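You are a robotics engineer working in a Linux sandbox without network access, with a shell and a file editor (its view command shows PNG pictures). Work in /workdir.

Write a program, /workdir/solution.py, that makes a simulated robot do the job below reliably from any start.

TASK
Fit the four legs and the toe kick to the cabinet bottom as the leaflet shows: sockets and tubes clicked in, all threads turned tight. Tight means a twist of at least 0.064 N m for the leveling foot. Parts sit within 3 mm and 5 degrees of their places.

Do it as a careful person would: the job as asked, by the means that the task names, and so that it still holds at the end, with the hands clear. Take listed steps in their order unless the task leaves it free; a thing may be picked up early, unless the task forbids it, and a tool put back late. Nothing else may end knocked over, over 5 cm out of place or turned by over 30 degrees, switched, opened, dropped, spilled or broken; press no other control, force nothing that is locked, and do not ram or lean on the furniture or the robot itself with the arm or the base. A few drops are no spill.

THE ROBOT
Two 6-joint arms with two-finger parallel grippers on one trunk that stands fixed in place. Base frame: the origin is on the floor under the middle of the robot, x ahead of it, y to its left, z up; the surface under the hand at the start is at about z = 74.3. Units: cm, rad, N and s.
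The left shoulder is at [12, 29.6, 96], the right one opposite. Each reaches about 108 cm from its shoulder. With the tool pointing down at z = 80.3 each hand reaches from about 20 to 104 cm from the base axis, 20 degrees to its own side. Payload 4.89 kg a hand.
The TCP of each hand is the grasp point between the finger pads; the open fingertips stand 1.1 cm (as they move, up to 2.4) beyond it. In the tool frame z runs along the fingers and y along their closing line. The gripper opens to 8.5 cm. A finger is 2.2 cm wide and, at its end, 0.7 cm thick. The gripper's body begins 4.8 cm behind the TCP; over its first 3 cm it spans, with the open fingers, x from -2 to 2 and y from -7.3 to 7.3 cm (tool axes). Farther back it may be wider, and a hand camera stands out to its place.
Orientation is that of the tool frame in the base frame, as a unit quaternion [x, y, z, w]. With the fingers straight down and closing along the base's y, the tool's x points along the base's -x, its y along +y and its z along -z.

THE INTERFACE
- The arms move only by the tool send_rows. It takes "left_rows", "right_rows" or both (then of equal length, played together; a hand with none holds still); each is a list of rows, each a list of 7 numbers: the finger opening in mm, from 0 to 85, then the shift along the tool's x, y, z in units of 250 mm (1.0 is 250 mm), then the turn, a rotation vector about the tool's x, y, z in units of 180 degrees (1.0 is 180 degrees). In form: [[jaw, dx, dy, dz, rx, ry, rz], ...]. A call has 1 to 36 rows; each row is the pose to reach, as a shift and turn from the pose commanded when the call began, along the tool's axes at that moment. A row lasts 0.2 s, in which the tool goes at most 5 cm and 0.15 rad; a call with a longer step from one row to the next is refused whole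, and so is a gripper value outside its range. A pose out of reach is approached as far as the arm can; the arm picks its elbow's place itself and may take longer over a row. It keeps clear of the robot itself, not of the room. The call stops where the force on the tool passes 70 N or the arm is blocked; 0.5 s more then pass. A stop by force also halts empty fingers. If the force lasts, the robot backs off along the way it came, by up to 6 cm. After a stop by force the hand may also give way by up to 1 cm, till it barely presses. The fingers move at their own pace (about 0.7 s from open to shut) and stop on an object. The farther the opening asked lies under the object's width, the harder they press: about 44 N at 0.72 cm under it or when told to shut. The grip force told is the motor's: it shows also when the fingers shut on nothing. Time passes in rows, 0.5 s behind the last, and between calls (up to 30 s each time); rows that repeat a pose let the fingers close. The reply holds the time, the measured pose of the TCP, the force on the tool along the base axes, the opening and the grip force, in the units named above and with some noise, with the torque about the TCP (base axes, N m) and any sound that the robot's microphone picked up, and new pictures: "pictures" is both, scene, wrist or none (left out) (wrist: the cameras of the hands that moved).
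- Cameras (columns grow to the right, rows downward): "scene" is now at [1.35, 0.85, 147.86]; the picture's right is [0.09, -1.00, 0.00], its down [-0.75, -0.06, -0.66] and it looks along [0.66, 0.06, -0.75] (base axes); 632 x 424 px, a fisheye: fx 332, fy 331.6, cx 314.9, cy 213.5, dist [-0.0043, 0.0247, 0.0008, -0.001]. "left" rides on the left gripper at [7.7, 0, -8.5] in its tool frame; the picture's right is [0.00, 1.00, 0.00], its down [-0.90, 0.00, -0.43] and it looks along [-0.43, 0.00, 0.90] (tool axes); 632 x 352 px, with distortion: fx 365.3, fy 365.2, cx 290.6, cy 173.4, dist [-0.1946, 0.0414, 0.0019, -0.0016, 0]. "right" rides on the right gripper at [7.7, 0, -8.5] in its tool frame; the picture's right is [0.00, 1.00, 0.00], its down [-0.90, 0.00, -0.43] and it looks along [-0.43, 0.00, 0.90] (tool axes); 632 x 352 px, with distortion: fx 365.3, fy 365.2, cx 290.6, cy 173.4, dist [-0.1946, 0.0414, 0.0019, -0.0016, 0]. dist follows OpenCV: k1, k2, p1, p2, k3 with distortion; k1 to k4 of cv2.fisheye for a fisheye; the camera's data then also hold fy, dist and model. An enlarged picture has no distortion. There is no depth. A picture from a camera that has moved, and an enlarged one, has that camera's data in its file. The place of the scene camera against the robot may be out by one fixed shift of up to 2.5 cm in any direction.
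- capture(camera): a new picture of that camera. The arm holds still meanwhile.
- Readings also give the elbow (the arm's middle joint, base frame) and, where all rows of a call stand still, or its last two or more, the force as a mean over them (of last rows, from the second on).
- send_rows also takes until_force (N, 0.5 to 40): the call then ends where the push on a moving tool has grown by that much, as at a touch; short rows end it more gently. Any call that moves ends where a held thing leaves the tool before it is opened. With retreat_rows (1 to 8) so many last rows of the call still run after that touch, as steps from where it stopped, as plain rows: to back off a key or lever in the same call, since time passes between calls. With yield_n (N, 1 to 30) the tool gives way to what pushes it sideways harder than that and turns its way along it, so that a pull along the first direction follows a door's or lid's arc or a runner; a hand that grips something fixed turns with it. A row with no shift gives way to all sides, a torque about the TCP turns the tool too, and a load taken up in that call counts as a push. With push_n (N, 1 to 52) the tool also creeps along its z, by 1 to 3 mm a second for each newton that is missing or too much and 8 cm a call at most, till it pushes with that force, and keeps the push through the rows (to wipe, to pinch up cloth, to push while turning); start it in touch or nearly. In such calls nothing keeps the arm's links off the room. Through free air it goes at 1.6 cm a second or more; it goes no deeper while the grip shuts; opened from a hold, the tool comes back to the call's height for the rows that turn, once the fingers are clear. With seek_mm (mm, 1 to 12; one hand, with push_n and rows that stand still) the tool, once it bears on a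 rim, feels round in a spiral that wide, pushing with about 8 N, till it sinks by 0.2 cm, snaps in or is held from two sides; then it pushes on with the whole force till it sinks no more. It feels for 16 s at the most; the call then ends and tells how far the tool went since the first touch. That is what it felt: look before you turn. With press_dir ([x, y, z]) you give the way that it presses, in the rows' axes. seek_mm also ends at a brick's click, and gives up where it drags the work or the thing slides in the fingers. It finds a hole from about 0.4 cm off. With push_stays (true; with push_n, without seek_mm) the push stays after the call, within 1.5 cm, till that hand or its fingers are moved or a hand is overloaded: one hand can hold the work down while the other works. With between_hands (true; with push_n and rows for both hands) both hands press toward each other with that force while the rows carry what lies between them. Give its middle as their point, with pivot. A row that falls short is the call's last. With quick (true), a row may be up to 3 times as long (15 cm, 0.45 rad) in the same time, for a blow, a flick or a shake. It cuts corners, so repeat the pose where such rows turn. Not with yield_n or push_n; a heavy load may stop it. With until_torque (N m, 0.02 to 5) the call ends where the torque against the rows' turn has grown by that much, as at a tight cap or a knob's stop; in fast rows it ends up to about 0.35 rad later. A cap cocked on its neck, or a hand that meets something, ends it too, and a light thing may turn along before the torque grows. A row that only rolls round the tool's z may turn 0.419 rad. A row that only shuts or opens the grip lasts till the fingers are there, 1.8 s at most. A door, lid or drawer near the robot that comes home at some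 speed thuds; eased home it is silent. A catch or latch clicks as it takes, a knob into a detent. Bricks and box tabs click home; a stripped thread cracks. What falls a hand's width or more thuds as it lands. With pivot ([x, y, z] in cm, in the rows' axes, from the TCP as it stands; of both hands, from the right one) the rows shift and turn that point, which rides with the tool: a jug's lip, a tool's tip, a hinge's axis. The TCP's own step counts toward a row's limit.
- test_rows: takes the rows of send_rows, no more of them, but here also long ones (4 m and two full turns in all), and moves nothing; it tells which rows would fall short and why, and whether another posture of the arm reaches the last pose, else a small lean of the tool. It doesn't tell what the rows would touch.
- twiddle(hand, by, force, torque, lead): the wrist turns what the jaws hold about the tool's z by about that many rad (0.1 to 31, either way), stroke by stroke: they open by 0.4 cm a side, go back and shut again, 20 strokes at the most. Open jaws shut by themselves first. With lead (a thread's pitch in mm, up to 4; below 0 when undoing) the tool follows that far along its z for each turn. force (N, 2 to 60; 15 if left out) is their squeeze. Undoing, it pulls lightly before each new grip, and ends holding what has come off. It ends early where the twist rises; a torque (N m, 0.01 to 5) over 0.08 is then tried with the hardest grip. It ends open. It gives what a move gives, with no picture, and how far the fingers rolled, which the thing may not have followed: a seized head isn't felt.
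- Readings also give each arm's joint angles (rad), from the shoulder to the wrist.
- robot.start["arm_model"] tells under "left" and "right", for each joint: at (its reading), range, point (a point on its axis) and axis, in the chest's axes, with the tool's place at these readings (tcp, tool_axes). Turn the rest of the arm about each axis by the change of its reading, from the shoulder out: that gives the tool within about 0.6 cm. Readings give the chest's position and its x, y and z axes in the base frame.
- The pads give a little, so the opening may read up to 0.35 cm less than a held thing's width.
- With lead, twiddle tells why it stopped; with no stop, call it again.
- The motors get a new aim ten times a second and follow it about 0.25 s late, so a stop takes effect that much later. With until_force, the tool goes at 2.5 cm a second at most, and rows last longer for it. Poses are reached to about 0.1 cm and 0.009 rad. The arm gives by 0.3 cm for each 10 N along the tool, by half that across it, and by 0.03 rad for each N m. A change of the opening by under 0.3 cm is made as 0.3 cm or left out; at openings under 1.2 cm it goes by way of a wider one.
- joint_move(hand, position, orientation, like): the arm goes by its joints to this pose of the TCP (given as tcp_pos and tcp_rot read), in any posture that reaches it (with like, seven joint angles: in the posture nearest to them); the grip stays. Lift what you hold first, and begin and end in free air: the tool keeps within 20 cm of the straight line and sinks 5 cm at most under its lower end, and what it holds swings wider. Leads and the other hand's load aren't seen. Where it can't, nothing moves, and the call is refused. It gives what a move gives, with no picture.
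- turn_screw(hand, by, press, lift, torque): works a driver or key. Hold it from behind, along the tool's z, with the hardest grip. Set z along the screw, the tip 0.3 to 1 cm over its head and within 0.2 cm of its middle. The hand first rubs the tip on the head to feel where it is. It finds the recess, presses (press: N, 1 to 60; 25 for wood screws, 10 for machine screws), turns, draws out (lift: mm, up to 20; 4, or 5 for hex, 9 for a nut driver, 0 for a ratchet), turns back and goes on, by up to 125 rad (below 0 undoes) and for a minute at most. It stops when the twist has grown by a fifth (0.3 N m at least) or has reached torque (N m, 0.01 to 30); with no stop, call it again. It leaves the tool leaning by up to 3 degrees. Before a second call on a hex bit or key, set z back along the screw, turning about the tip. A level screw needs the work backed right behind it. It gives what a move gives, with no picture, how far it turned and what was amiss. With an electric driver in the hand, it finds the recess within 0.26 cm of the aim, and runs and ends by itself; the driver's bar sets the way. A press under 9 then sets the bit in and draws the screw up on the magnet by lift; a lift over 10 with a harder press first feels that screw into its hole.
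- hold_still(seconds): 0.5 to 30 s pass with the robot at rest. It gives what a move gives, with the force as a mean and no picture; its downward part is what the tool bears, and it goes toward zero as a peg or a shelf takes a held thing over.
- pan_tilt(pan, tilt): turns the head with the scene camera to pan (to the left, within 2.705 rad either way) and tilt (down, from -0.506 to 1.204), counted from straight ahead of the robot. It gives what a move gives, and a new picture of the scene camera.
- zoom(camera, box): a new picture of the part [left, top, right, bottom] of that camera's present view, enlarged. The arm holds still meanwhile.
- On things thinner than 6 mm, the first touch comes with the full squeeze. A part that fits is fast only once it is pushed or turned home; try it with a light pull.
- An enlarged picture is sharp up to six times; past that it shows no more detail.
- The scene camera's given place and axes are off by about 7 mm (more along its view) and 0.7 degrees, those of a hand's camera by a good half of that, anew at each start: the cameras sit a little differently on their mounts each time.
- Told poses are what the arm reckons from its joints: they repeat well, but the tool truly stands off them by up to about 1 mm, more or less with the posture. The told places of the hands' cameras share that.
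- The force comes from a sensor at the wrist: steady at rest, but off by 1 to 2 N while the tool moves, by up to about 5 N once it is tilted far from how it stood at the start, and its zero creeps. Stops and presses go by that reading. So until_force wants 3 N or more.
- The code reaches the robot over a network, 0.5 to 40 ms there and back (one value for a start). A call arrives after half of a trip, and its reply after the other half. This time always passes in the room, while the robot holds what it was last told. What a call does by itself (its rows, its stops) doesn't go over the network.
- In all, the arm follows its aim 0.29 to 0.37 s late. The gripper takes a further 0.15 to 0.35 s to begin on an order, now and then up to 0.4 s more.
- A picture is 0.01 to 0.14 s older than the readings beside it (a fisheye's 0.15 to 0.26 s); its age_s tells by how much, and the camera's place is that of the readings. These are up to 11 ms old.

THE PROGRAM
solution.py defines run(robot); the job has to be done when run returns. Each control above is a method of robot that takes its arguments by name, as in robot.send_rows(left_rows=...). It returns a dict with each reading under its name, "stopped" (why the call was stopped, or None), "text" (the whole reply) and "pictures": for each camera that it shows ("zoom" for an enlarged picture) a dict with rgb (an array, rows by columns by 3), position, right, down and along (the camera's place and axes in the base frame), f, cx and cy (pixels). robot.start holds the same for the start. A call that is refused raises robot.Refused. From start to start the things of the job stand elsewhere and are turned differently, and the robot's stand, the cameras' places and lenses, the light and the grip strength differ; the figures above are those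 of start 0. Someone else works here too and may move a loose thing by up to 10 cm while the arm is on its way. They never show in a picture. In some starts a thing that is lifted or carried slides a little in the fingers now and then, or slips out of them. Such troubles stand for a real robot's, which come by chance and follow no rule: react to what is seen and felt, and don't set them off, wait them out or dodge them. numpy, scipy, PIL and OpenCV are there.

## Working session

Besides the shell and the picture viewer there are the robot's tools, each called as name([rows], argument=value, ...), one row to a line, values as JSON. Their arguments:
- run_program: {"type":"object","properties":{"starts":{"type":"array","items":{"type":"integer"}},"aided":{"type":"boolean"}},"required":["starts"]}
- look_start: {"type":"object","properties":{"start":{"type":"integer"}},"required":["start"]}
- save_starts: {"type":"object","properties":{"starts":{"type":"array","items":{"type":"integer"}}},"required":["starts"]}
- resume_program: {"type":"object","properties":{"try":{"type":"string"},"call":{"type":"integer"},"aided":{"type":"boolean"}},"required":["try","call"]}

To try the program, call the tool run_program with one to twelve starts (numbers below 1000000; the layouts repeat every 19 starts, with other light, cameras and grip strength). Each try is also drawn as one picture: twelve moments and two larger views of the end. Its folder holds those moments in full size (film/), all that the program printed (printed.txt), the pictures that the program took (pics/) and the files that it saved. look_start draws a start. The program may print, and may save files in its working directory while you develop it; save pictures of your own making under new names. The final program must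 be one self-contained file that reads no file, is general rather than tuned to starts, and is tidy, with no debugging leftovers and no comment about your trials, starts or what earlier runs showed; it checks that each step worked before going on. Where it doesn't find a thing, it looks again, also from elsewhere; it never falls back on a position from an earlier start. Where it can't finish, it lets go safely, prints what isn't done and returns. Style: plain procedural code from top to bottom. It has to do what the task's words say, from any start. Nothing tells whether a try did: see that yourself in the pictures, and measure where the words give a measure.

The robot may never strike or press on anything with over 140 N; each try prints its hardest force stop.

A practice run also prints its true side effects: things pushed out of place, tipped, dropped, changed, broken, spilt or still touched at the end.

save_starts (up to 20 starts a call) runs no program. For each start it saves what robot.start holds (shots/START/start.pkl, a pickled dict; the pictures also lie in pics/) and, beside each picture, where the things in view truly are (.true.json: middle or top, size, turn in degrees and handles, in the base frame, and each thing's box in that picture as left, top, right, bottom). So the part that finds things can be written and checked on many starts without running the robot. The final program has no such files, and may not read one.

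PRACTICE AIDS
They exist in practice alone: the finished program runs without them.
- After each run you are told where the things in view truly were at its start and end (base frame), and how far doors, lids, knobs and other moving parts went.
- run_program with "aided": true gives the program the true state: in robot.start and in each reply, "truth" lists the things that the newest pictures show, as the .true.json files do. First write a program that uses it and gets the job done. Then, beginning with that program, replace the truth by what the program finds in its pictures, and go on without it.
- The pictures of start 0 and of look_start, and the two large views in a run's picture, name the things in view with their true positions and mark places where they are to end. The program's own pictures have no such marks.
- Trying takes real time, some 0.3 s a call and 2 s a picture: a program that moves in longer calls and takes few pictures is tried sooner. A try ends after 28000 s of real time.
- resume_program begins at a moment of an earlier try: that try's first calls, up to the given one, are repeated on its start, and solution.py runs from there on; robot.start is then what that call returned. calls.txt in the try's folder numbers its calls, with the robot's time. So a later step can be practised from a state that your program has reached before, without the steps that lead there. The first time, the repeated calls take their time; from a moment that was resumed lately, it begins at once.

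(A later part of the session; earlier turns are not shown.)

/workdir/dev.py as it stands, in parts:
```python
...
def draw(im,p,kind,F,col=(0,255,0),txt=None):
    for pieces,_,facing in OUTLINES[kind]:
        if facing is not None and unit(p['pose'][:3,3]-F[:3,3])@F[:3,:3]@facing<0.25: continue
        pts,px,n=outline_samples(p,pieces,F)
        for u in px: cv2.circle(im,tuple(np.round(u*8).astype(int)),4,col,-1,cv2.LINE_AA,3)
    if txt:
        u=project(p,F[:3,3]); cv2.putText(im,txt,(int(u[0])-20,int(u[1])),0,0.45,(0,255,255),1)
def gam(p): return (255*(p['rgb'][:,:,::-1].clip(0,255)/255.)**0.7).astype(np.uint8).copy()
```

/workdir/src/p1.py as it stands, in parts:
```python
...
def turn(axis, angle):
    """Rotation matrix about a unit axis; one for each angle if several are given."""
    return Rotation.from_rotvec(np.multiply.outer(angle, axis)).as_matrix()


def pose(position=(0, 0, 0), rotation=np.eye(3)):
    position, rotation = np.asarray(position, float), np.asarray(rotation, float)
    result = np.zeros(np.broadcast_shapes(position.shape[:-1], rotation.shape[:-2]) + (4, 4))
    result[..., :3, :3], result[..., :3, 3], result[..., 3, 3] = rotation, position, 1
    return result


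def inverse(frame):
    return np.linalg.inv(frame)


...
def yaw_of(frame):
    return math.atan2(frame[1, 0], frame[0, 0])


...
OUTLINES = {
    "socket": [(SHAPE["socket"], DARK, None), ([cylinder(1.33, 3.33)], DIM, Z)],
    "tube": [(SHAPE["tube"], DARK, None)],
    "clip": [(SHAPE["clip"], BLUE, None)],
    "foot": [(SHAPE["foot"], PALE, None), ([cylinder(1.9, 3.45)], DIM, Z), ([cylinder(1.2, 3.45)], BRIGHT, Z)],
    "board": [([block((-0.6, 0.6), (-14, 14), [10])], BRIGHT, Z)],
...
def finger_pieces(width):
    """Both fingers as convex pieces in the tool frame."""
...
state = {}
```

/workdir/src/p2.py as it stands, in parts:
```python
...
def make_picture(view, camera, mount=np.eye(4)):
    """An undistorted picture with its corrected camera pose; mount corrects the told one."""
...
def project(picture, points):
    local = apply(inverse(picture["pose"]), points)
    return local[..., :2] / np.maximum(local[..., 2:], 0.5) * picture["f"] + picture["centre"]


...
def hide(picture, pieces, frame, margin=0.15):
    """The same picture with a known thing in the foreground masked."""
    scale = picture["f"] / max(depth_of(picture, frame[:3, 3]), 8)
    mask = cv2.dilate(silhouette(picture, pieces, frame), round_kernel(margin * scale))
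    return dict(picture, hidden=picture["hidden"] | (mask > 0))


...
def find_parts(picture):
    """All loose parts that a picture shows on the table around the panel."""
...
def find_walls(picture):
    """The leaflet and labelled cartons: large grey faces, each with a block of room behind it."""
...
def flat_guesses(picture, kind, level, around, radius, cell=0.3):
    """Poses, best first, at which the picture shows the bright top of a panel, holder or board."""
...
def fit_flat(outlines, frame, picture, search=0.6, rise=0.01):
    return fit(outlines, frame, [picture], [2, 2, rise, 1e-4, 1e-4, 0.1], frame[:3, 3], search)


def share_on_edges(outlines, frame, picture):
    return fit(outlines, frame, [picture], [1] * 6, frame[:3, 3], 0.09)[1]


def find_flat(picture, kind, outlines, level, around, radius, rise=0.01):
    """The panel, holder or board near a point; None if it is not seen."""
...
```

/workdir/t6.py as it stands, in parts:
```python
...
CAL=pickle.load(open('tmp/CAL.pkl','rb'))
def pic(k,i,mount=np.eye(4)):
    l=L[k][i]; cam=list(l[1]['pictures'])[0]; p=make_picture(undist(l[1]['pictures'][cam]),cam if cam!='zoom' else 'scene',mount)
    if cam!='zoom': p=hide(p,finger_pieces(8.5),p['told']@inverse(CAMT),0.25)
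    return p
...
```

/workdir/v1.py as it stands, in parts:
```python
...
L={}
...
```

```bash
cd /workdir && cat src/p3.py && cat t6.py && cat dev.py && cat v1.py && cat base0.py
```

```text
# ---------------------------------------------------------------- room and reach

ARM_BASE = {"left": np.array([6.0, 42, 96]), "right": np.array([6.0, -42, 96])}
LONGEST_STRETCH = 81.4
DOWN = np.diag([-1.0, 1, -1])
CAMERA_PLACE, CAMERA_AXIS = np.array([7.7, 0, -8.5]), unit(np.array([-0.43, 0, 0.9]))


def tool_rotation(heading, tilt=0.0):
    """Fingers down, camera on the side away from the heading, then tipped toward the heading."""
    return turn(Z, heading) @ turn(Y, -np.asarray(tilt)) @ DOWN


def arm_posture(hand, tools):
    """Swing, pitch, lean and roll of the wrist, stretch of the arm, and points along the wrist."""
    along, camera_side = tools[..., :3, 2], tools[..., :3, 0]
    wrist = tools[..., :3, 3] - 24.2 * along
    offset = wrist - ARM_BASE[hand]
    swing = np.arctan2(offset[..., 1], offset[..., 0]) + SIDE[hand] * np.arcsin(13.4 / length(offset[..., :2]).clip(14))
    outward = np.stack([np.cos(swing), np.sin(swing), 0 * swing], -1)
    across = np.cross(Z, outward)
    link = unit(np.cross(along, across))
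    joint = wrist - 10 * link
    stretch = np.hypot(((joint - ARM_BASE[hand]) * outward).sum(-1), joint[..., 2] - ARM_BASE[hand][2])
    angles = np.stack([swing, np.arctan2(link[..., 2], (link * outward).sum(-1)), np.arcsin((along * across).sum(-1).clip(-1, 1)),
                       np.arctan2((np.cross(link, camera_side) * along).sum(-1), -(link * camera_side).sum(-1))], -1)
    points = [wrist, (wrist + joint) / 2] + [joint + SIDE[hand] * side * across for side in (0, 7, 13)]
    return angles, stretch, np.stack(points, -2)


def wrist_rotation(angles):
    swing, pitch, lean, roll = np.moveaxis(angles, -1, 0)
    return turn(Z, swing) @ turn(Y, -pitch) @ turn(X, lean) @ turn(Z, roll) @ DOWN


def strain(hand, tools, rise=0.0):
    """How awkward poses are for an arm that must also get so much higher; infinite out of reach."""
    angles, stretch, points = arm_posture(hand, shifted(tools, rise * Z))
    _, pitch, lean, roll = np.moveaxis(angles, -1, 0)
    possible = (stretch < LONGEST_STRETCH) & (abs(roll) < 2.95) & (abs(lean) < 1.05) & (pitch > -0.9) & (pitch < 1.3)
    possible &= (points[..., 0].min(-1) > 14) & (length(points[..., :2]).min(-1) > 28)
    possible &= abs(points[..., 1] - state["panel"][1, 3]).max(-1) < 78
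    cost = 0.015 * (stretch - 74).clip(0) ** 2 + 0.04 * roll ** 2 + 0.3 * lean ** 2 + 0.8 * pitch.clip(max=0) ** 2
    return np.where(possible, cost, np.inf)


def within_reach(hand, tools):
    """The poses, drawn in toward the shoulder as far as it takes."""
    for _ in range(4):
        excess = (arm_posture(hand, tools)[1] - LONGEST_STRETCH + 0.05).clip(0)
        tools = shifted(tools, unit((ARM_BASE[hand] - tools[..., :3, 3]) * (X + Y)) * 1.1 * excess[..., None])
    return tools


def gripper_balls(width):
    """The gripper and its camera as balls in the tool frame: x, y, z and radius."""
    tip, half = fingertip(width), width / 2
    finger = [(x, half + 0.35, tip - back, 0.37) for x in (-0.8, 0, 0.8) for back in (0.33, 1.1)]
    finger += [(side * x, y, z, radius) for side in (-1, 1) for x, y, z, radius in (
        (0.5, half + 0.65, tip - 2, 0.65), (0.5, half + 0.7, tip - 3.1, 0.7), (0.4, half + 1, tip - 4.3, 1.1),
        (0.8, half + 1.9, tip - 5.6, 1.2), (0.7, min(half + 2.2, 6), tip - 7, 1.4), (0.3, 5.3, -8, 2))]
    body = [(0, y, -6.8, 2) for y in (-2, 0, 2)] + [(0, 0, z, 4.2) for z in (-11, -14.5, -18, -21)]
    return np.vstack([finger, np.multiply(finger, [1, -1, 1, 1]), body, [(8.2, 0, -9.6, 3.4), (-4, 0, -9.8, 3)]])


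def footprint(points):
    """An upright prism round some points: middle, direction, half sides, corner radius and top."""
    hull = cv2.convexHull(points[:, :2].astype(np.float32))
    (x, y), (first, second), degrees = cv2.minAreaRect(hull)
    radius = min(first, second) / 2 if cv2.contourArea(hull) < 0.88 * first * second else 0
    angle = math.radians(degrees)
    return [x, y, math.cos(angle), math.sin(angle), first / 2 - radius, second / 2 - radius, radius, points[:, 2].max()]


def seat(kind, leg, height=None):
    """The pose of a part on a leg, fitted unless a height over the panel is given."""
    return state["panel"] @ pose([*leg, SEATED[kind] if height is None else height])


def fitted_pieces(kinds=PARTS, without=None):
    """The pieces of the parts fitted so far, in the panel's frame."""
    return [apply(place, piece) for (kind, leg), place in state["fitted"].items()
            if kind in kinds and leg != without for piece in SHAPE[kind][:3 if kind == "clip" else 2]]


def obstacles(without_part=None, without_leg=None):
    solids = [apply(state["panel"], piece) for piece in SHAPE["panel"] + fitted_pieces(without=without_leg)]
    solids += state["walls"]
    if state["holder"] is not None:
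        solids.append(apply(state["holder"], VERTICES["holder"]))
    if state["stand"] is not None:
        solids.append(apply(state["stand"], block((-2.3, 2.3), (-5.1, 5.1), [1.5])))
    if state["board"] is not None:
        solids += [apply(state["board"], piece) for piece in SHAPE["board"] + BRACKETS]
    for part in state["loose"]:
        if part is not without_part:
            solids += [apply(part["pose"], piece) for piece in SHAPE[part["kind"]][:3]]
    return np.array([footprint(points) for points in solids])


def distance_to(prisms, points):
    """Signed distance from each point to the nearest prism."""
    nearest = np.full(points.shape[:-1], 50.0)
    for x, y, cos, sin, half_x, half_y, radius, top in prisms:
        dx, dy, above = points[..., 0] - x, points[..., 1] - y, points[..., 2] - top
        u, v = abs(dx * cos + dy * sin) - half_x, abs(dy * cos - dx * sin) - half_y
        beside = np.hypot(u.clip(0), v.clip(0)) + np.maximum(u, v).clip(max=0) - radius
        nearest = np.minimum(nearest, np.hypot(beside.clip(0), above.clip(0)) + np.maximum(beside, above).clip(max=0))
    return nearest


def clearance(hand, tools, width, prisms, floor, load=np.zeros((0, 3))):
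    """The gap between each pose of the hand, with its load, and what stands higher than the floor."""
    balls = np.vstack([gripper_balls(width), np.c_[load, np.zeros(len(load))]])
    centres = balls[:, :3] @ np.swapaxes(tools[..., :3, :3], -1, -2) + tools[..., None, :3, 3]
    centres = np.concatenate([centres, arm_posture(hand, tools)[2]], -2)
    radii = np.append(balls[:, 3], [6.5] * 5)
    gaps = (distance_to(prisms[prisms[:, 7] > floor + 0.35], centres) - radii).min(-1)
    return np.where((centres[..., 2] - radii).min(-1) > floor + 0.05, gaps, -1)


def blocked(eyes, points, prisms):
    """The share of the points that each eye can't see."""
    rays = unit(eyes[..., None, :] - points)
    probes = points[:, None] + rays[..., None, :] * np.arange(1, 16, 0.7)[:, None]
    return (distance_to(prisms, probes) < 0).any(-1).mean(-1)


# ---------------------------------------------------------------- choosing grasps

# Width across the pads, and the grips: where the fingers' middle line crosses the part's axis,
# and how far below that the fingertips may come.
GRIPS = {
    "socket": (4.0, [(3.0, 1.25)]),
    "flange": (5.4, [(1.25, 1.2)]),
    "tube": (3.4, [(5.6, 1.6), (4.6, 1.6), (6.8, 1.6)]),
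    "clip": (4.3, [(1.4, 1.25)]),
    "foot": (5.05, [(2.75, 1.4), (3.0, 0.9)]),
}
# The tilts of the hand against the part's axis with which it can be fitted: least, best and most.
FITTING_TILTS = {"socket": (-0.31, 0, 0.8), "tube": (0.55, 0.8, 1.1), "clip": (-0.31, 0, 0.65), "foot": (0, 0, 0.11)}


def squared_up(kind, frame):
    """The same pose, with a round part spun about its axis till its y axis is level."""
    if kind not in ("tube", "foot") or abs(frame[2, 2]) > 0.999:
        return frame
    across = unit(np.cross(Z, frame[:3, 2]))
    return pose(frame[:3, 3], np.array([np.cross(across, frame[:3, 2]), across, frame[:3, 2]]).T)


def grasps(kind, frame):
    """Tool poses in the part's frame that come from above, their costs and tilts, and the width."""
    name = "flange" if kind == "socket" and frame[2, 2] < 0.5 else kind
    width, grips = GRIPS[name]
    headings = circle_angles(4 if name == "flange" else 24)
    if kind == "clip":
        headings = headings[abs(np.sin(headings)) < 0.72]
    tilts = np.append(np.arange(-21, 21) * 0.15, [0.04, 0.07, 0.1] if kind == "foot" else [])
    heading, tilt, grip = (values.ravel() for values in np.meshgrid(headings, tilts, np.arange(len(grips))))
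    crossing, drop = np.array(grips)[grip].T
    rotations = tool_rotation(heading, tilt)
    pointing = (frame[2, :3] @ rotations)[:, 1:]
    slant = abs(tilt) if name in ("socket", "clip") and frame[2, 2] > 0.5 else np.arccos(-pointing[:, 1].clip(-1, 1))
    beyond = ((drop - 1.1 * np.sin(slant)) / np.cos(slant).clip(0.3)).clip(0.3, 1.3)
    tools = pose(np.outer(crossing, Z) - rotations[:, :, 2] * (fingertip(width) - beyond)[:, None], rotations)
    usable = (abs(pointing[:, 0]) < 0.2) & (pointing[:, 1] < -0.42)
    costs = 0.25 * grip + 8 * abs(pointing[:, 0]) + 0.5 * (1 + pointing[:, 1]) + 9 * (name == "flange")
    return tools[usable], costs[usable], np.where(name == "flange", PI, tilt[usable]), width


def pose_costs(hand, tools, width, prisms, floor, rise, load=np.zeros((0, 3))):
    """The cost of putting the hand at each pose from above."""
    costs = np.maximum(strain(hand, tools), strain(hand, tools, rise))
    reachable = np.isfinite(costs)
    gaps = clearance(hand, tools[reachable], width, prisms, floor, load)
    costs[reachable] += np.where(gaps > 0.05, 0.5 / gaps.clip(0.05, 2), np.inf)
    return costs


def bottom_of(kind, frame):
    return apply(frame, VERTICES[kind])[:, 2].min()


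def pick_costs(hand, part, tools, width):
    """Costs of the grasps of a lying part, and for each how far to open the fingers."""
    prisms, floor = obstacles(part), bottom_of(part["kind"], part["pose"])
    openings = width + np.array([1.6, 0.7])
    costs = [pose_costs(hand, part["pose"] @ tools, opening, prisms, floor, 4) + extra
             for opening, extra in zip(openings, (0, 0.8))]
    return np.min(costs, 0), openings[np.argmin(costs, 0)]


def seat_choices(kind, leg):
    count = {"socket": 4, "clip": 1}.get(kind, 36)
    return seat(kind, leg) @ pose(rotation=turn(Z, circle_angles(count)))


def seat_costs(hand, kind, leg, tools, width):
    rise = MOUTH[kind] - SEATED[kind] + 0.6
    return pose_costs(hand, tools, width + 1.6, obstacles(without_leg=leg), state["panel"][2, 3], rise)


def direct_plan(part, leg):
    """The best grasp, by either hand, with which a part can go straight to its seat."""
    kind = part["kind"]
    tools, costs, tilts, width = grasps(kind, part["pose"])
    least, best, most = FITTING_TILTS[kind]
    fitting = (tilts >= least) & (tilts <= most)
    tools, costs = tools[fitting], (costs + (8 if kind == "foot" else 1.5) * abs(tilts - best))[fitting]
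    plan = {"cost": np.inf}
    for hand in HANDS:
        totals, openings = pick_costs(hand, part, tools, width)
        good = np.flatnonzero(np.isfinite(totals))
        if len(good):
            placing = seat_costs(hand, kind, leg, seat_choices(kind, leg)[:, None] @ tools[good], width)
            totals = totals[good] + costs[good] + placing.min(0)
            if totals.min() < plan["cost"]:
                choice = good[totals.argmin()]
                plan = {"cost": totals.min(), "hand": hand, "grasp": tools[choice], "opening": openings[choice],
                        "width": width, "stage": None}
    return plan


def staging_places(kind, up):
    """Poses in which a part can be laid on the free middle of the panel."""
    return np.array([resting(kind, turn(Z, heading) @ levelling(up), apply(state["panel"], [x, 0, 0]), state["panel"][2, 3])
                     for x in (-7, 2) for heading in circle_angles(12)])


def staging_costs(hand, kind, places, tools, width, without_part=None):
    """Costs of laying a part at each place with each grasp."""
    prisms = obstacles(without_part)
    costs = pose_costs(hand, places[:, None] @ tools, width + 1.6, prisms, state["panel"][2, 3], 3)
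    room = np.array([distance_to(prisms[1:], apply(place, VERTICES[kind])).min() for place in places])
    return np.where((room > 1)[:, None] & ((places[:, None] @ tools)[..., 2, 2] < -0.42), costs, np.inf)


def staged_plan(part, leg):
    """The best way to lay a part down anew, so that it can be fitted from there or is nearer to it."""
    kind = part["kind"]
    tools, costs, _, width = grasps(kind, part["pose"])
    picks = {hand: pick_costs(hand, part, tools, width) for hand in HANDS}
    ups = {"socket": [Z, leaning(110)], "tube": [X], "clip": [Z, Y], "foot": [Z, X]}[kind]
    plan = {"cost": np.inf}
    for up in ups if part["pose"][2, 2] < -0.5 else ups[:1]:
        places, options = staging_places(kind, up), []
        for hand, (picking, openings) in picks.items():
            good = np.flatnonzero(np.isfinite(picking))
            if len(good):
                totals = staging_costs(hand, kind, places, tools[good], width, part) + (picking + costs)[good]
                options += [(row.min(), hand, place, good[row.argmin()]) for place, row in zip(places, totals)]
        for cost, hand, place, choice in sorted(options, key=lambda option: option[0])[:16]:
            if cost + 3 < plan["cost"]:
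                cost += 3 + (direct_plan({"kind": kind, "pose": place}, leg)["cost"] if up is ups[0] else 30)
            else:
                break
            if cost < plan["cost"]:
                plan = {"cost": cost, "hand": hand, "grasp": tools[choice], "opening": picks[hand][1][choice],
                        "width": width, "stage": place}
    return plan


def plan_for(part, leg):
    part["pose"] = squared_up(part["kind"], part["pose"])
    plan = direct_plan(part, leg)
    if plan["cost"] > 6:
        plan = min(plan, staged_plan(part, leg), key=lambda option: option["cost"])
    return dict(plan, part=part)
import json,time,sys,pickle
for f in ('p1','p2','p3'): exec(open(f'src/{f}.py').read())
exec(open('dev.py').read())
np.set_printoptions(precision=2,suppress=True,linewidth=170)
exec(open('t1.py').read().split("exec(open('src/p1.py').read())")[1].split("if __name__")[0])
from v1 import L
CAL=pickle.load(open('tmp/CAL.pkl','rb'))
def pic(k,i,mount=np.eye(4)):
    l=L[k][i]; cam=list(l[1]['pictures'])[0]; p=make_picture(undist(l[1]['pictures'][cam]),cam if cam!='zoom' else 'scene',mount)
    if cam!='zoom': p=hide(p,finger_pieces(8.5),p['told']@inverse(CAMT),0.25)
    return p
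def world(k):
    state.update(table=74.,panel=CAL[k,'P'],holder=None,board=None,stand=None,walls=[],loose=[],fitted={})
    z=[pic(k,i,CAL[k,'scene']) for i in (2,3)]
    state['walls']=find_walls(z[0])+find_walls(z[1])
    P=state['panel'][:3,3]
    state['holder']=find_flat(z[1],'holder',OUTLINES['holder'],76.5,P+[0,-30,0],25)
    B=find_flat(z[1],'board',OUTLINES['board'],84.5,P+[0,-30,0],25)
    if B is not None and B[0,0]<0: B=B@pose(rotation=turn(Z,PI))
    state['board']=state['stand']=B
    state['loose']=find_parts(z[0])+find_parts(z[1])
    return z
if __name__=='__main__':
  for k in sorted(L):
    t0=time.time(); z=world(k); P=state['panel'][:3,3]
    print('start',k,'%.1fs'%(time.time()-t0),'holder',state['holder'] is not None and state['holder'][:3,3]-P,'board',state['board'] is not None and state['board'][:3,3]-P,'walls',[(w[[0,4]].mean(0)[:2].round().tolist(),round(w[:,2].max())) for w in state['walls']])
    allT=[t for l in L[k] for t in l[1]['truth']]; s=''
    for f in state['loose']:
        c=true_centre(f['kind'],f['pose']); t=min([t for t in allT if NAMES.get(t['name'])==f['kind']],key=lambda t:length(c-t['centre']))
        e=length(c-t['centre']); dt=tilt_of(f['pose'])-t['tilt']
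        s+=' %s%.2f'%(f['kind'][0],f['score'])+('' if e<0.7 and abs(dt)<10 else '(e%.1f t%.0f)'%(e,dt))
    print('  ',s)
NAMES={'leg socket':'socket','leg tube':'tube','toe kick clip':'clip','leveling foot':'foot','toe kick board':'board','cabinet bottom panel':'panel'}
def true_centre(kind,F):
    v=VERTICES[kind]; return apply(F,(v.min(0)+v.max(0))/2)
def tilt_of(F): return math.degrees(math.acos(np.clip(F[2,2],-1,1)))
def draw(im,p,kind,F,col=(0,255,0),txt=None):
    for pieces,_,facing in OUTLINES[kind]:
        if facing is not None and unit(p['pose'][:3,3]-F[:3,3])@F[:3,:3]@facing<0.25: continue
        pts,px,n=outline_samples(p,pieces,F)
        for u in px: cv2.circle(im,tuple(np.round(u*8).astype(int)),4,col,-1,cv2.LINE_AA,3)
    if txt:
        u=project(p,F[:3,3]); cv2.putText(im,txt,(int(u[0])-20,int(u[1])),0,0.45,(0,255,255),1)
def gam(p): return (255*(p['rgb'][:,:,::-1].clip(0,255)/255.)**0.7).astype(np.uint8).copy()
import pickle,sys,numpy as np,cv2,glob
L={}
for f in sorted(glob.glob('runs/0*_start*/log.pkl')):
    if f.startswith('runs/004'): continue
    L[int(f.split('start')[1].split('/')[0])]=pickle.load(open(f,'rb'))
def img(l):
    p=list(l[1]['pictures'].values())[0]; return p['rgb'][:,:,::-1]
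if __name__=='__main__':
    ks=sorted(L)
    print(ks,[l[0] for l in L[3]])
    for nm,i in (('zl',2),('zr',3)):
        ims=[cv2.resize(img(L[k][i]),(474,474),interpolation=cv2.INTER_AREA) for k in ks]
        cv2.imwrite(f'tmp/{nm}.png',np.vstack([np.hstack(ims[:4]),np.hstack(ims[4:])]))
import math, pickle, time
import numpy as np, cv2
from scipy.spatial.transform import Rotation as Rot

S = {}
def pose(p, R):
    T = np.eye(4); T[:3,:3]=R; T[:3,3]=p; return T
def rot(axis, a):
    axis=np.asarray(axis,float)
    return Rot.from_rotvec(axis/np.linalg.norm(axis)*a).as_matrix()
DOWN = np.diag([-1.,1.,-1.])
def tool_rot(yaw=0., tilt=0.):
    # yaw: heading of camera->tcp direction; tilt>0: fingers point outward along heading
    return rot([0,0,1],yaw) @ rot([0,1,0],-tilt) @ DOWN
def tcp(hand):
    r=S['r']; return pose(r[hand+'_tcp_pos'], Rot.from_quat(r[hand+'_tcp_rot']).as_matrix())
def call(name, **kw):
    r=getattr(S['robot'],name)(**kw)
    if 'left_tcp_pos' in r: S['r']=r
    if 'truth' in r and r['truth']: S['truth']=r['truth']
    return r
def begin(robot):
    S['robot']=robot; S['r']=robot.start; S['jaw']={h:85 for h in ('left','right')}
    S['truth']=robot.start.get('truth')
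def row(A,B,jaw):
    D=np.linalg.inv(A)@B
    return [float(jaw)]+[float(v) for v in D[:3,3]/25]+[float(v) for v in Rot.from_matrix(D[:3,:3]).as_rotvec()/math.pi]
def between(A,B,step=4.0,turn=0.13):
    w=Rot.from_matrix(A[:3,:3].T@B[:3,:3]).as_rotvec()
    n=max(1,math.ceil(max(np.linalg.norm(B[:3,3]-A[:3,3])/step,np.linalg.norm(w)/turn)))
    return [pose(A[:3,3]+(B[:3,3]-A[:3,3])*k/n, A[:3,:3]@Rot.from_rotvec(w*k/n).as_matrix()) for k in range(1,n+1)]
def move(hand, *goals, jaw=None, step=4.0, turn=0.13, hold=1, **kw):
    if jaw is not None: S['jaw'][hand]=jaw
    A=tcp(hand); P=[]; last=A
    for g in goals:
        P+=between(last,g,step,turn); last=g
    P+=[last]*hold
    while P:
        part,P=P[:22],P[22:]
        r=call('send_rows',**{hand+'_rows':[row(A,p,S['jaw'][hand]) for p in part]},**kw)
        if r['stopped']:
            print('stopped',r['stopped']); break
        A=part[-1]
    return r
def rel(hand, d, w=(0,0,0), n=1, jaw=None, **kw):
    if jaw is not None: S['jaw'][hand]=jaw
    A=tcp(hand); B=pose(A[:3,3]+np.array(d,float), Rot.from_rotvec(w).as_matrix()@A[:3,:3])
    wv=np.array(w,float)
    rows=[row(A,pose(A[:3,3]+np.array(d,float)*k/n, Rot.from_rotvec(wv*k/n).as_matrix()@A[:3,:3]),S['jaw'][hand]) for k in range(1,n+1)]
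    return call('send_rows',**{hand+'_rows':rows},**kw)
def grip(hand,jaw,n=2):
    S['jaw'][hand]=jaw
    return call('send_rows',**{hand+'_rows':[[jaw,0,0,0,0,0,0]]*n})
def show(hand,tag=''):
    r=S['r']
    extra=[l for l in r['text'].split('\n') if not l.startswith(('left','right','chest','head','time_s'))]
    print(tag,r[hand+'_tcp_pos'],'F',r[hand+'_ft_force'],'T',r[hand+'_torque'],'w',r[hand+'_width'],[e[:200].replace("the commanded pose","")[:S.get("n",80)] for e in extra])
CAM=np.array([7.7,0,-8.5]); LOOK=np.array([-0.432,0,0.902])
def view_pose(point, dist, yaw=0., tilt=0.):
    R=tool_rot(yaw,tilt)
    return pose(np.array(point,float)-R@(CAM+LOOK*dist),R)
def truth(name):
    return [t for t in S['truth'] if t['name']==name]
BASE={'left':np.array([6.,42.,96.]),'right':np.array([6.,-42.,96.])}
SIDE={'left':1,'right':-1}
def joints(hand,T):
    s=SIDE[hand]; z=T[:3,2]; W=T[:3,3]-24.2*z-BASE[hand]
    rho=math.hypot(W[0],W[1])
    if rho<15: return None
    th=math.atan2(W[1],W[0])+s*math.asin(13.4/rho)
    u=np.array([math.cos(th),math.sin(th),0]); a=np.array([-u[1],u[0],0])
    n=np.cross(z,a); 
    if np.linalg.norm(n)<0.15: return None
    n/=np.linalg.norm(n)
    P=W-10*n; h,v=P@u,P[2]; d=math.hypot(h,v)
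    c=(d*d-42.5**2-39.2**2)/(2*42.5*39.2)
    if c>0.995 or c<-0.95: return None
    el=math.acos(c); sh=math.atan2(h,v)-math.atan2(39.2*math.sin(el),42.5+39.2*c)
    roll=math.atan2(np.cross(n,T[:3,0])@z,-n@T[:3,0])
    return np.array([-s*th,sh,0,el,sh+el+math.atan2(n[2],n@u),math.pi/2+s*math.asin(z@a),s*roll])
def tip(w): return 1.07+0.95*(math.sqrt(5.715**2-(w/2-0.49)**2)-4.304)
def near(name,p,hand=None):
    if hand: call('capture',camera=hand)
    return min(truth(name),key=lambda t:np.linalg.norm(np.array(t['centre'][:2])-p[:2]))
def err(h,G):
    E=np.linalg.inv(G)@tcp(h); return E[:3,3].round(3),Rot.from_matrix(E[:3,:3]).as_rotvec().round(4)
def up(G,d):
    G=G.copy(); G[2,3]+=d; return G
def still(hand,n=3,**kw):
    return call('send_rows',**{hand+'_rows':[[S['jaw'][hand],0,0,0,0,0,0]]*n},**kw)
def exact(h,G,n=2):
    move(h,G)
    for i in range(n-1): move(h,G)
def handpic(h): return call('zoom',camera=h,box=[130,170,450,350])

def wrist(hand,q):
    s=SIDE[hand]; return np.array([-s*q[0],q[4]-q[1]-q[3],s*(q[5]-math.pi/2),s*q[6]])
def wrist_rot(w):
    return rot([0,0,1],w[0])@rot([0,1,0],-w[1])@rot([1,0,0],w[2])@rot([0,0,1],w[3])@DOWN
def travel(hand,G,**kw):
    A=tcp(hand); w0=wrist(hand,joints(hand,A)); w1=wrist(hand,joints(hand,G))
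    n=max(1,math.ceil(max(np.abs(w1-w0).sum()/0.13,np.linalg.norm(G[:3,3]-A[:3,3])/4)))
    P=[pose(A[:3,3]+(G[:3,3]-A[:3,3])*k/n,wrist_rot(w0+(w1-w0)*k/n)) for k in range(1,n+1)]
    if any(joints(hand,p) is None for p in P): print('path unreachable')
    return move(hand,*P,step=4.5,turn=0.145,**kw)
def brief(t): return (t['name'],t['centre'],t['yaw'],t['tilt'],t['foot_top_z'])
```

```bash
cd /workdir && cat e7.py && ls runs && ls runs/008_start2 | head -20 && nproc && free -g
```

```text
def run(robot):
    begin(robot)
    log=[]
    def keep(tag,r):
        log.append((tag,{k:v for k,v in r.items()},tcp('left'),tcp('right')))
    P=np.array(truth('cabinet bottom panel')[0]['centre'])+[1,0,0.9]
    park={'left':pose([42,42,118],tool_rot(0,0.)),'right':pose([42,-42,118],tool_rot(0,0))}
    move('right',park['right'],step=4.8); move('left',park['left'],step=4.8)
    r=call('pan_tilt',pan=math.atan2(P[1],P[0]),tilt=0.8); keep('scene',r)
    p=r['pictures']['scene']
    def pix(X):
        q=np.array([p['right'],p['down'],p['along']])@(np.array(X)-p['position']); rr=math.hypot(q[0],q[1]); th=math.atan2(rr,q[2])
        return np.array([p['cx'],p['cy']])+p['f']*th*q[:2]/rr
    for dy,s in ((0,60),(35,100),(-35,100)):
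        u=pix(P+[3 if dy else 0,dy,0]); keep('zoom',call('zoom',camera='scene',box=[u[0]-s,u[1]-s,u[0]+s,u[1]+s]))
    T0=list(S['truth'])+[t for l in log for t in l[1]['truth']]
    for h in ('left','right'):
        b=math.atan2(P[1]-BASE[h][1],P[0]-6)
        for yaw,tilt in ((-1.2,0),(0,0.3),(1.2,0)):
            for back in range(0,30,2):
                G=view_pose(P-back*np.array([math.cos(b),math.sin(b),0]),33,b+yaw,tilt)
                q=joints(h,G)
                if q is not None and q[3]>0.3: break
            travel(h,G); keep('cal'+h,call('capture',camera=h)); print(h,back)
        for name in (['leg socket','leg tube'] if h=='left' else ['toe kick clip','leveling foot','toe kick board']):
            L=[t for t in T0 if t['name']==name]
            L.sort(key=lambda t:-t['tilt'])
            c=np.array(L[0]['centre']); b=math.atan2(c[1]-BASE[h][1],c[0]-6)
            for tilt in np.arange(0,0.9,0.1):
                R=tool_rot(b,tilt); G=pose(c-R[:,2]*15,R); q=joints(h,G)
                if q is not None and q[3]>0.3: break
            G[2,3]=max(G[2,3],91)
            travel(h,G); keep(name,call('capture',camera=h))
        travel(h,park[h])
    pickle.dump(log,open('log.pkl','wb'))
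001_start0
003_start0
004_start2
005_start2
006_start2
007_start2
008_start2
009_start10
009_start14
009_start15
009_start3
009_start4
009_start6
009_start7
009_start9
010_start10
010_start14
010_start15
010_start3
010_start4
010_start6
010_start7
calls.txt
film
film.png
pics
printed.txt
solution.py
2
               total        used        free      shared  buff/cache   available
Mem:               3           0           3           0           0           3
Swap:              0           0           0
```

View /workdir/start0/pics/000_scene.png

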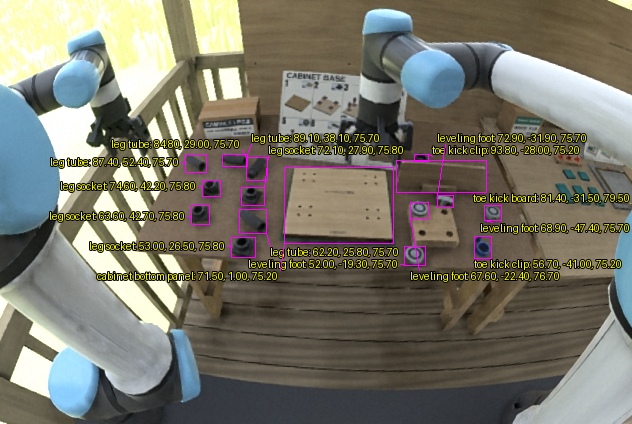

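```bash
cd /workdir && cat t1.py | head -50 && cat > t7.py <<'EOF'
exec(open('t6.py').read().split("if __name__")[0])
ims=[]
for k in (3,6,9,14):
    state.update(table=74.,panel=CAL[k,'P'],holder=None,board=None,stand=None,walls=[],loose=[],fitted={})
    z=pic(k,3,CAL[k,'scene']); P=state['panel'][:3,3]
    im=gam(z)
    for g in flat_guesses(z,'holder',76.5,P+[0,-30,0],25):
        F,sh=fit_flat(OUTLINES['holder'],g,z,0.9)
        print(k,(F[:3,3]-P),round(yaw_of(F),2),round(sh,2),[round(share_on_edges(o,F,z),2) for o in (OUTLINES['holder'][:1],OUTLINES['holder'][1:])])
        draw(im,z,'holder',F)
    ims.append(im)
cv2.imwrite('tmp/a.png',np.vstack([np.hstack(ims[:2]),np.hstack(ims[2:])]))
EOF
python3 t7.py
```

```text
import sys,json,glob,pickle
exec(open('src/p1.py').read())
np.set_printoptions(precision=2,suppress=True,linewidth=170)
def undist(p):
    im=p['rgb']
    if p.get('dist') is not None and len(p['dist'])==5:
        K=np.array([[p['f'],0,p['cx']],[0,p['fy'],p['cy']],[0,0,1]]); K2=K.copy(); K2[1,1]=p['f']
        im=cv2.undistort(im,K,np.array(p['dist']),None,K2)
    return dict(p,rgb=im)
def load(f):
    p=json.load(open(f[:-4]+'.json')); p['rgb']=cv2.imread(f)[:,:,::-1].copy(); return undist(p)
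CAMT=pose([7.7,0,-8.5],np.array([[0,1,0],[-0.902,0,-0.432],[-0.432,0,0.902]]).T)
if __name__=='__main__':
    CAL=pickle.load(open('tmp/cal2.pkl','rb'))
    out=[]
    for f,w in [('005_start2/pics/023_left',6.0),('005_start2/pics/033_left',3.8),('006_start2/pics/142_left',3.39),('007_start2/pics/258_right',4.3),('007_start2/pics/302_right',5.05),('008_start2/pics/428_right',1.19)]:
        p=load('runs/'+f+'.png'); c=CAL[f.split('_')[-1]]
        T=CAMT@pose(c[:3],Rotation.from_rotvec(c[3:]).as_matrix())
        im=(255*(p['rgb'][:,:,::-1]/255.)**0.6).astype(np.uint8).copy()
        for pc in finger_pieces(w):
            q=apply(inverse(T),pc); uv=q[:,:2]/q[:,2:]*p['f']+[p['cx'],p['cy']]
            cv2.polylines(im,[cv2.convexHull(uv.astype(np.int32))],True,(0,255,0),1)
        out.append(im)
    cv2.imwrite('tmp/a.png',np.vstack([np.hstack(out[:3]),np.hstack(out[3:])]))Traceback (most recent call last):
  File "/workdir/t7.py", line 1, in <module>
    exec(open('t6.py').read().split("if __name__")[0])
    ~~~~^^^^^^^^^^^^^^^^^^^^^^^^^^^^^^^^^^^^^^^^^^^^^^
  File "<string>", line 5
    exec(open('t1.py').read().split("exec(open('src/p1.py').read())")[1].split("
                                                                               ^
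SyntaxError: unterminated string literal (detected at line 5)
```

```bash
cd /workdir && cat > lib.py <<'EOF'
import json,time,sys,pickle,glob,os
for f in sorted(glob.glob('src/p*.py')): exec(compile(open(f).read(),f,'exec'))
exec(open('dev.py').read())
np.set_printoptions(precision=2,suppress=True,linewidth=170)
def undist(p):
    im=p['rgb']
    if p.get('dist') is not None and len(p['dist'])==5:
        K=np.array([[p['f'],0,p['cx']],[0,p['fy'],p['cy']],[0,0,1]]); K2=K.copy(); K2[1,1]=p['f']
        im=cv2.undistort(im,K,np.array(p['dist']),None,K2)
    return dict(p,rgb=im)
def load(f):
    p=json.load(open(f[:-4]+'.json')); p['rgb']=cv2.imread(f)[:,:,::-1].copy(); return undist(p)
CAMT=pose([7.7,0,-8.5],np.array([[0,1,0],[-0.902,0,-0.432],[-0.432,0,0.902]]).T)
EOF
cat > lib6.py <<'EOF'
exec(open('lib.py').read())
from v1 import L
CAL=pickle.load(open('tmp/CAL.pkl','rb'))
def pic(k,i,mount=np.eye(4)):
    l=L[k][i]; cam=list(l[1]['pictures'])[0]; p=make_picture(undist(l[1]['pictures'][cam]),cam if cam!='zoom' else 'scene',mount)
    if cam!='zoom': p=hide(p,finger_pieces(8.5),p['told']@inverse(CAMT),0.25)
    return p
def world(k):
    state.update(table=74.,panel=CAL[k,'P'],holder=None,board=None,stand=None,walls=[],loose=[],fitted={})
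    z=[pic(k,i,CAL[k,'scene']) for i in (2,3)]
    state['walls']=find_walls(z[0])+find_walls(z[1])
    P=state['panel'][:3,3]
    state['holder']=find_flat(z[1],'holder',OUTLINES['holder'],76.5,P+[0,-30,0],25)
    B=find_flat(z[1],'board',OUTLINES['board'],84.5,P+[0,-30,0],25)
    if B is not None and B[0,0]<0: B=B@pose(rotation=turn(Z,PI))
    state['board']=state['stand']=B
    state['loose']=find_parts(z[0])+find_parts(z[1])
    return z
EOF
sed -i "1s/.*/exec(open('lib6.py').read())/" t7.py && python3 t7.py
```

```text
3 [-10.5 -26.6   0.4] 1.56 0.29 [0.49, 0.02]
3 [ 12.81 -24.68   0.4 ] 1.53 0.3 [0.42, 0.15]
3 [ -1.47 -39.17   0.4 ] 2.0 0.18 [0.19, 0.16]
3 [-22.16 -41.21   0.4 ] 2.38 0.13 [0.19, 0.04]
6 [ -7.65 -27.67   0.4 ] 1.57 0.44 [0.01, 1.0]
6 [ 7.59 -9.03  0.4 ] -0.0 0.29 [0.51, 0.0]
6 [-8.36 -8.97  0.4 ] 1.57 0.28 [0.5, 0.0]
6 [-18.19 -20.64   0.4 ] 1.41 0.15 [0.22, 0.06]
9 [-10.89 -28.13   0.4 ] 1.56 0.28 [0.44, 0.06]
9 [ -0.9  -22.13   0.4 ] 2.98 0.14 [0.21, 0.06]
9 [  2.13 -31.65   0.4 ] 1.49 0.19 [0.21, 0.17]
9 [ 7.52 -9.01  0.4 ] 1.57 0.29 [0.51, 0.01]
14 [-10.22 -27.11   0.4 ] 0.0 0.28 [0.5, 0.0]
14 [  2.61 -31.88   0.4 ] 1.57 0.23 [0.36, 0.07]
14 [-10.33 -21.73   0.4 ] 0.02 0.25 [0.38, 0.09]
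14 [ 24.47 -25.02   0.4 ] 1.58 0.28 [0.37, 0.16]
```

View /workdir/tmp/a.png

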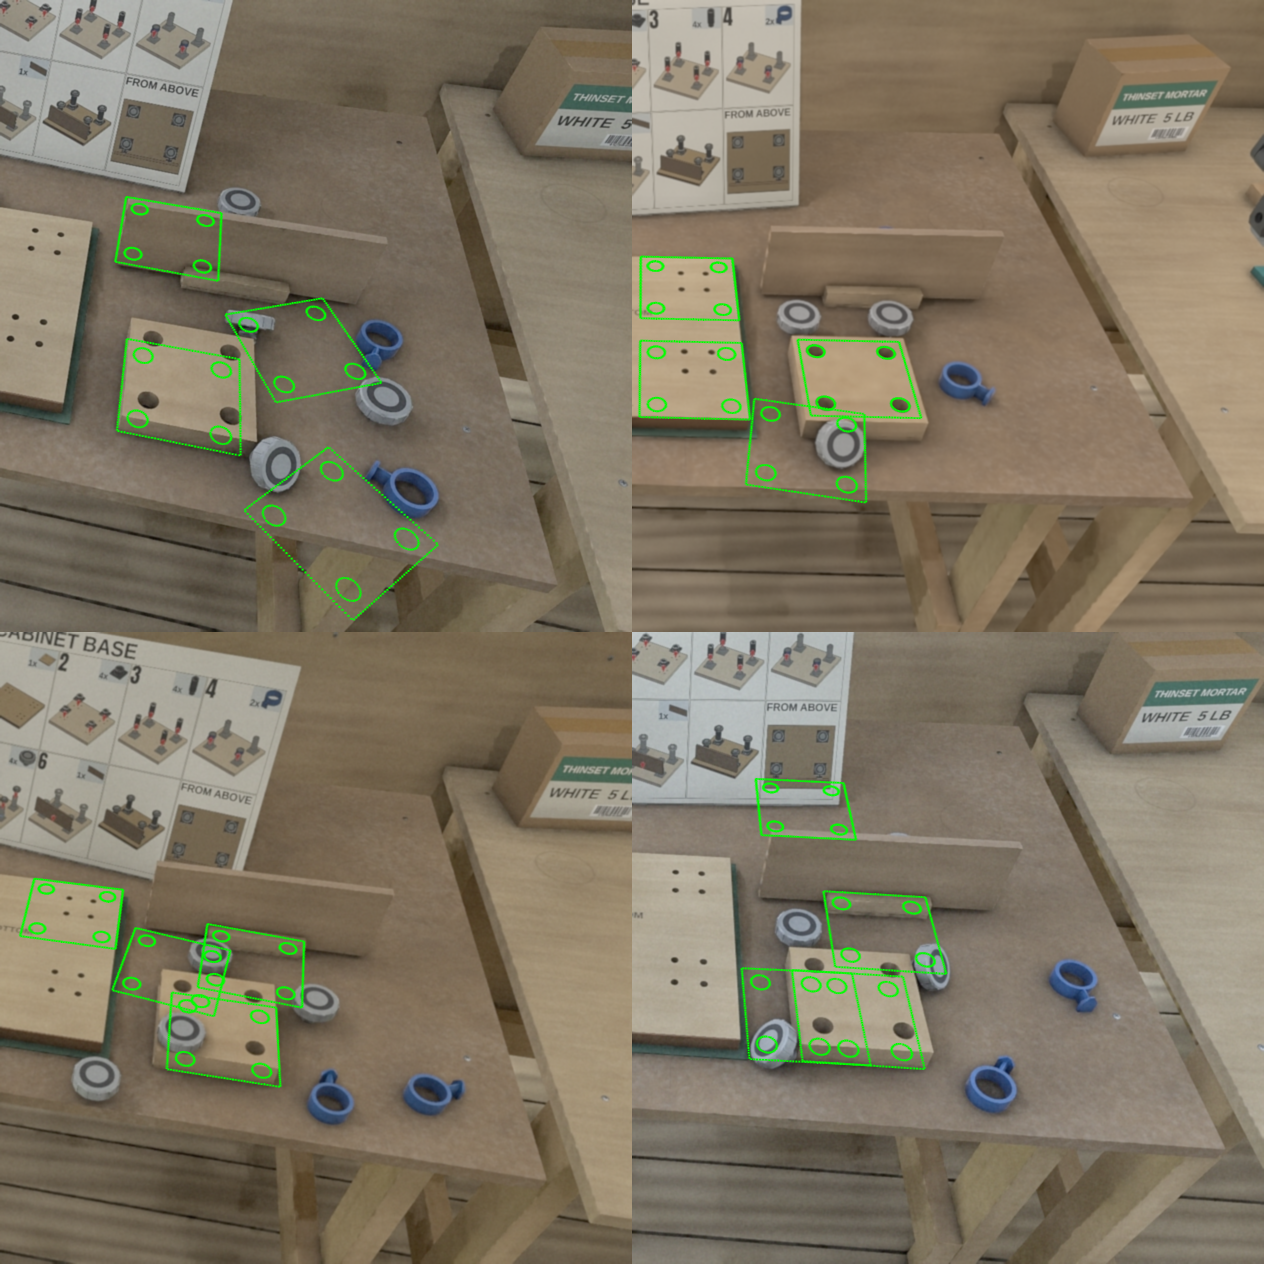

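```bash
cd /workdir && cat > t8.py <<'EOF'
exec(open('lib6.py').read())
ims=[]
for k in (3,6,9,14):
    z=pic(k,3,CAL[k,'scene']); P=CAL[k,'P'][:3,3]
    g=np.arange(-200,201)*0.06
    grid=np.stack([*np.meshgrid(-g,-g)[::-1],np.zeros((401,401))],-1)+[P[0]-8,P[1]-27.5,76.5]
    px=project(z,grid).astype(np.float32)
    im=cv2.remap(gam(z),px,None,cv2.INTER_CUBIC)
    for i in range(0,401,50): 
        im[i,:8]=0; im[:8,i]=0
    ims.append(im)
cv2.imwrite('tmp/a.png',np.hstack(ims))
for k in (3,14):
    T={}
    for l in L[k]:
        for t in l[1]['truth']:
            T[(t['name'],tuple(np.round(t['centre'])))]=t
    print(k,[(t['name'][:12],t['centre'],t['tilt']) for t in T.values() if 'foot' in t['name']], set(t['name'] for t in T.values()))
EOF
python3 t8.py
```

```text
3 [('leveling foo', [60.1, -31.0, 75.7], 0), ('leveling foo', [50.7, -19.5, 75.7], 49), ('leveling foo', [87.5, -16.8, 75.7], 0), ('leveling foo', [67.5, -17.9, 75.7], 50)] {'leaflet', 'toe kick clip', 'leveling foot', 'cabinet leg carton', 'leg tube', 'toe kick board', 'cabinet bottom panel', 'leg socket'}
14 [('leveling foo', [52.1, -13.0, 75.7], 49), ('leveling foo', [83.1, -30.3, 75.7], 0), ('leveling foo', [68.4, -16.2, 75.7], 0), ('leveling foo', [64.3, -29.9, 75.7], 49)] {'long teal tile', 'leaflet', 'toe kick clip', 'leveling foot', 'leg tube', 'toe kick board', 'cabinet bottom panel', 'leg socket'}
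```

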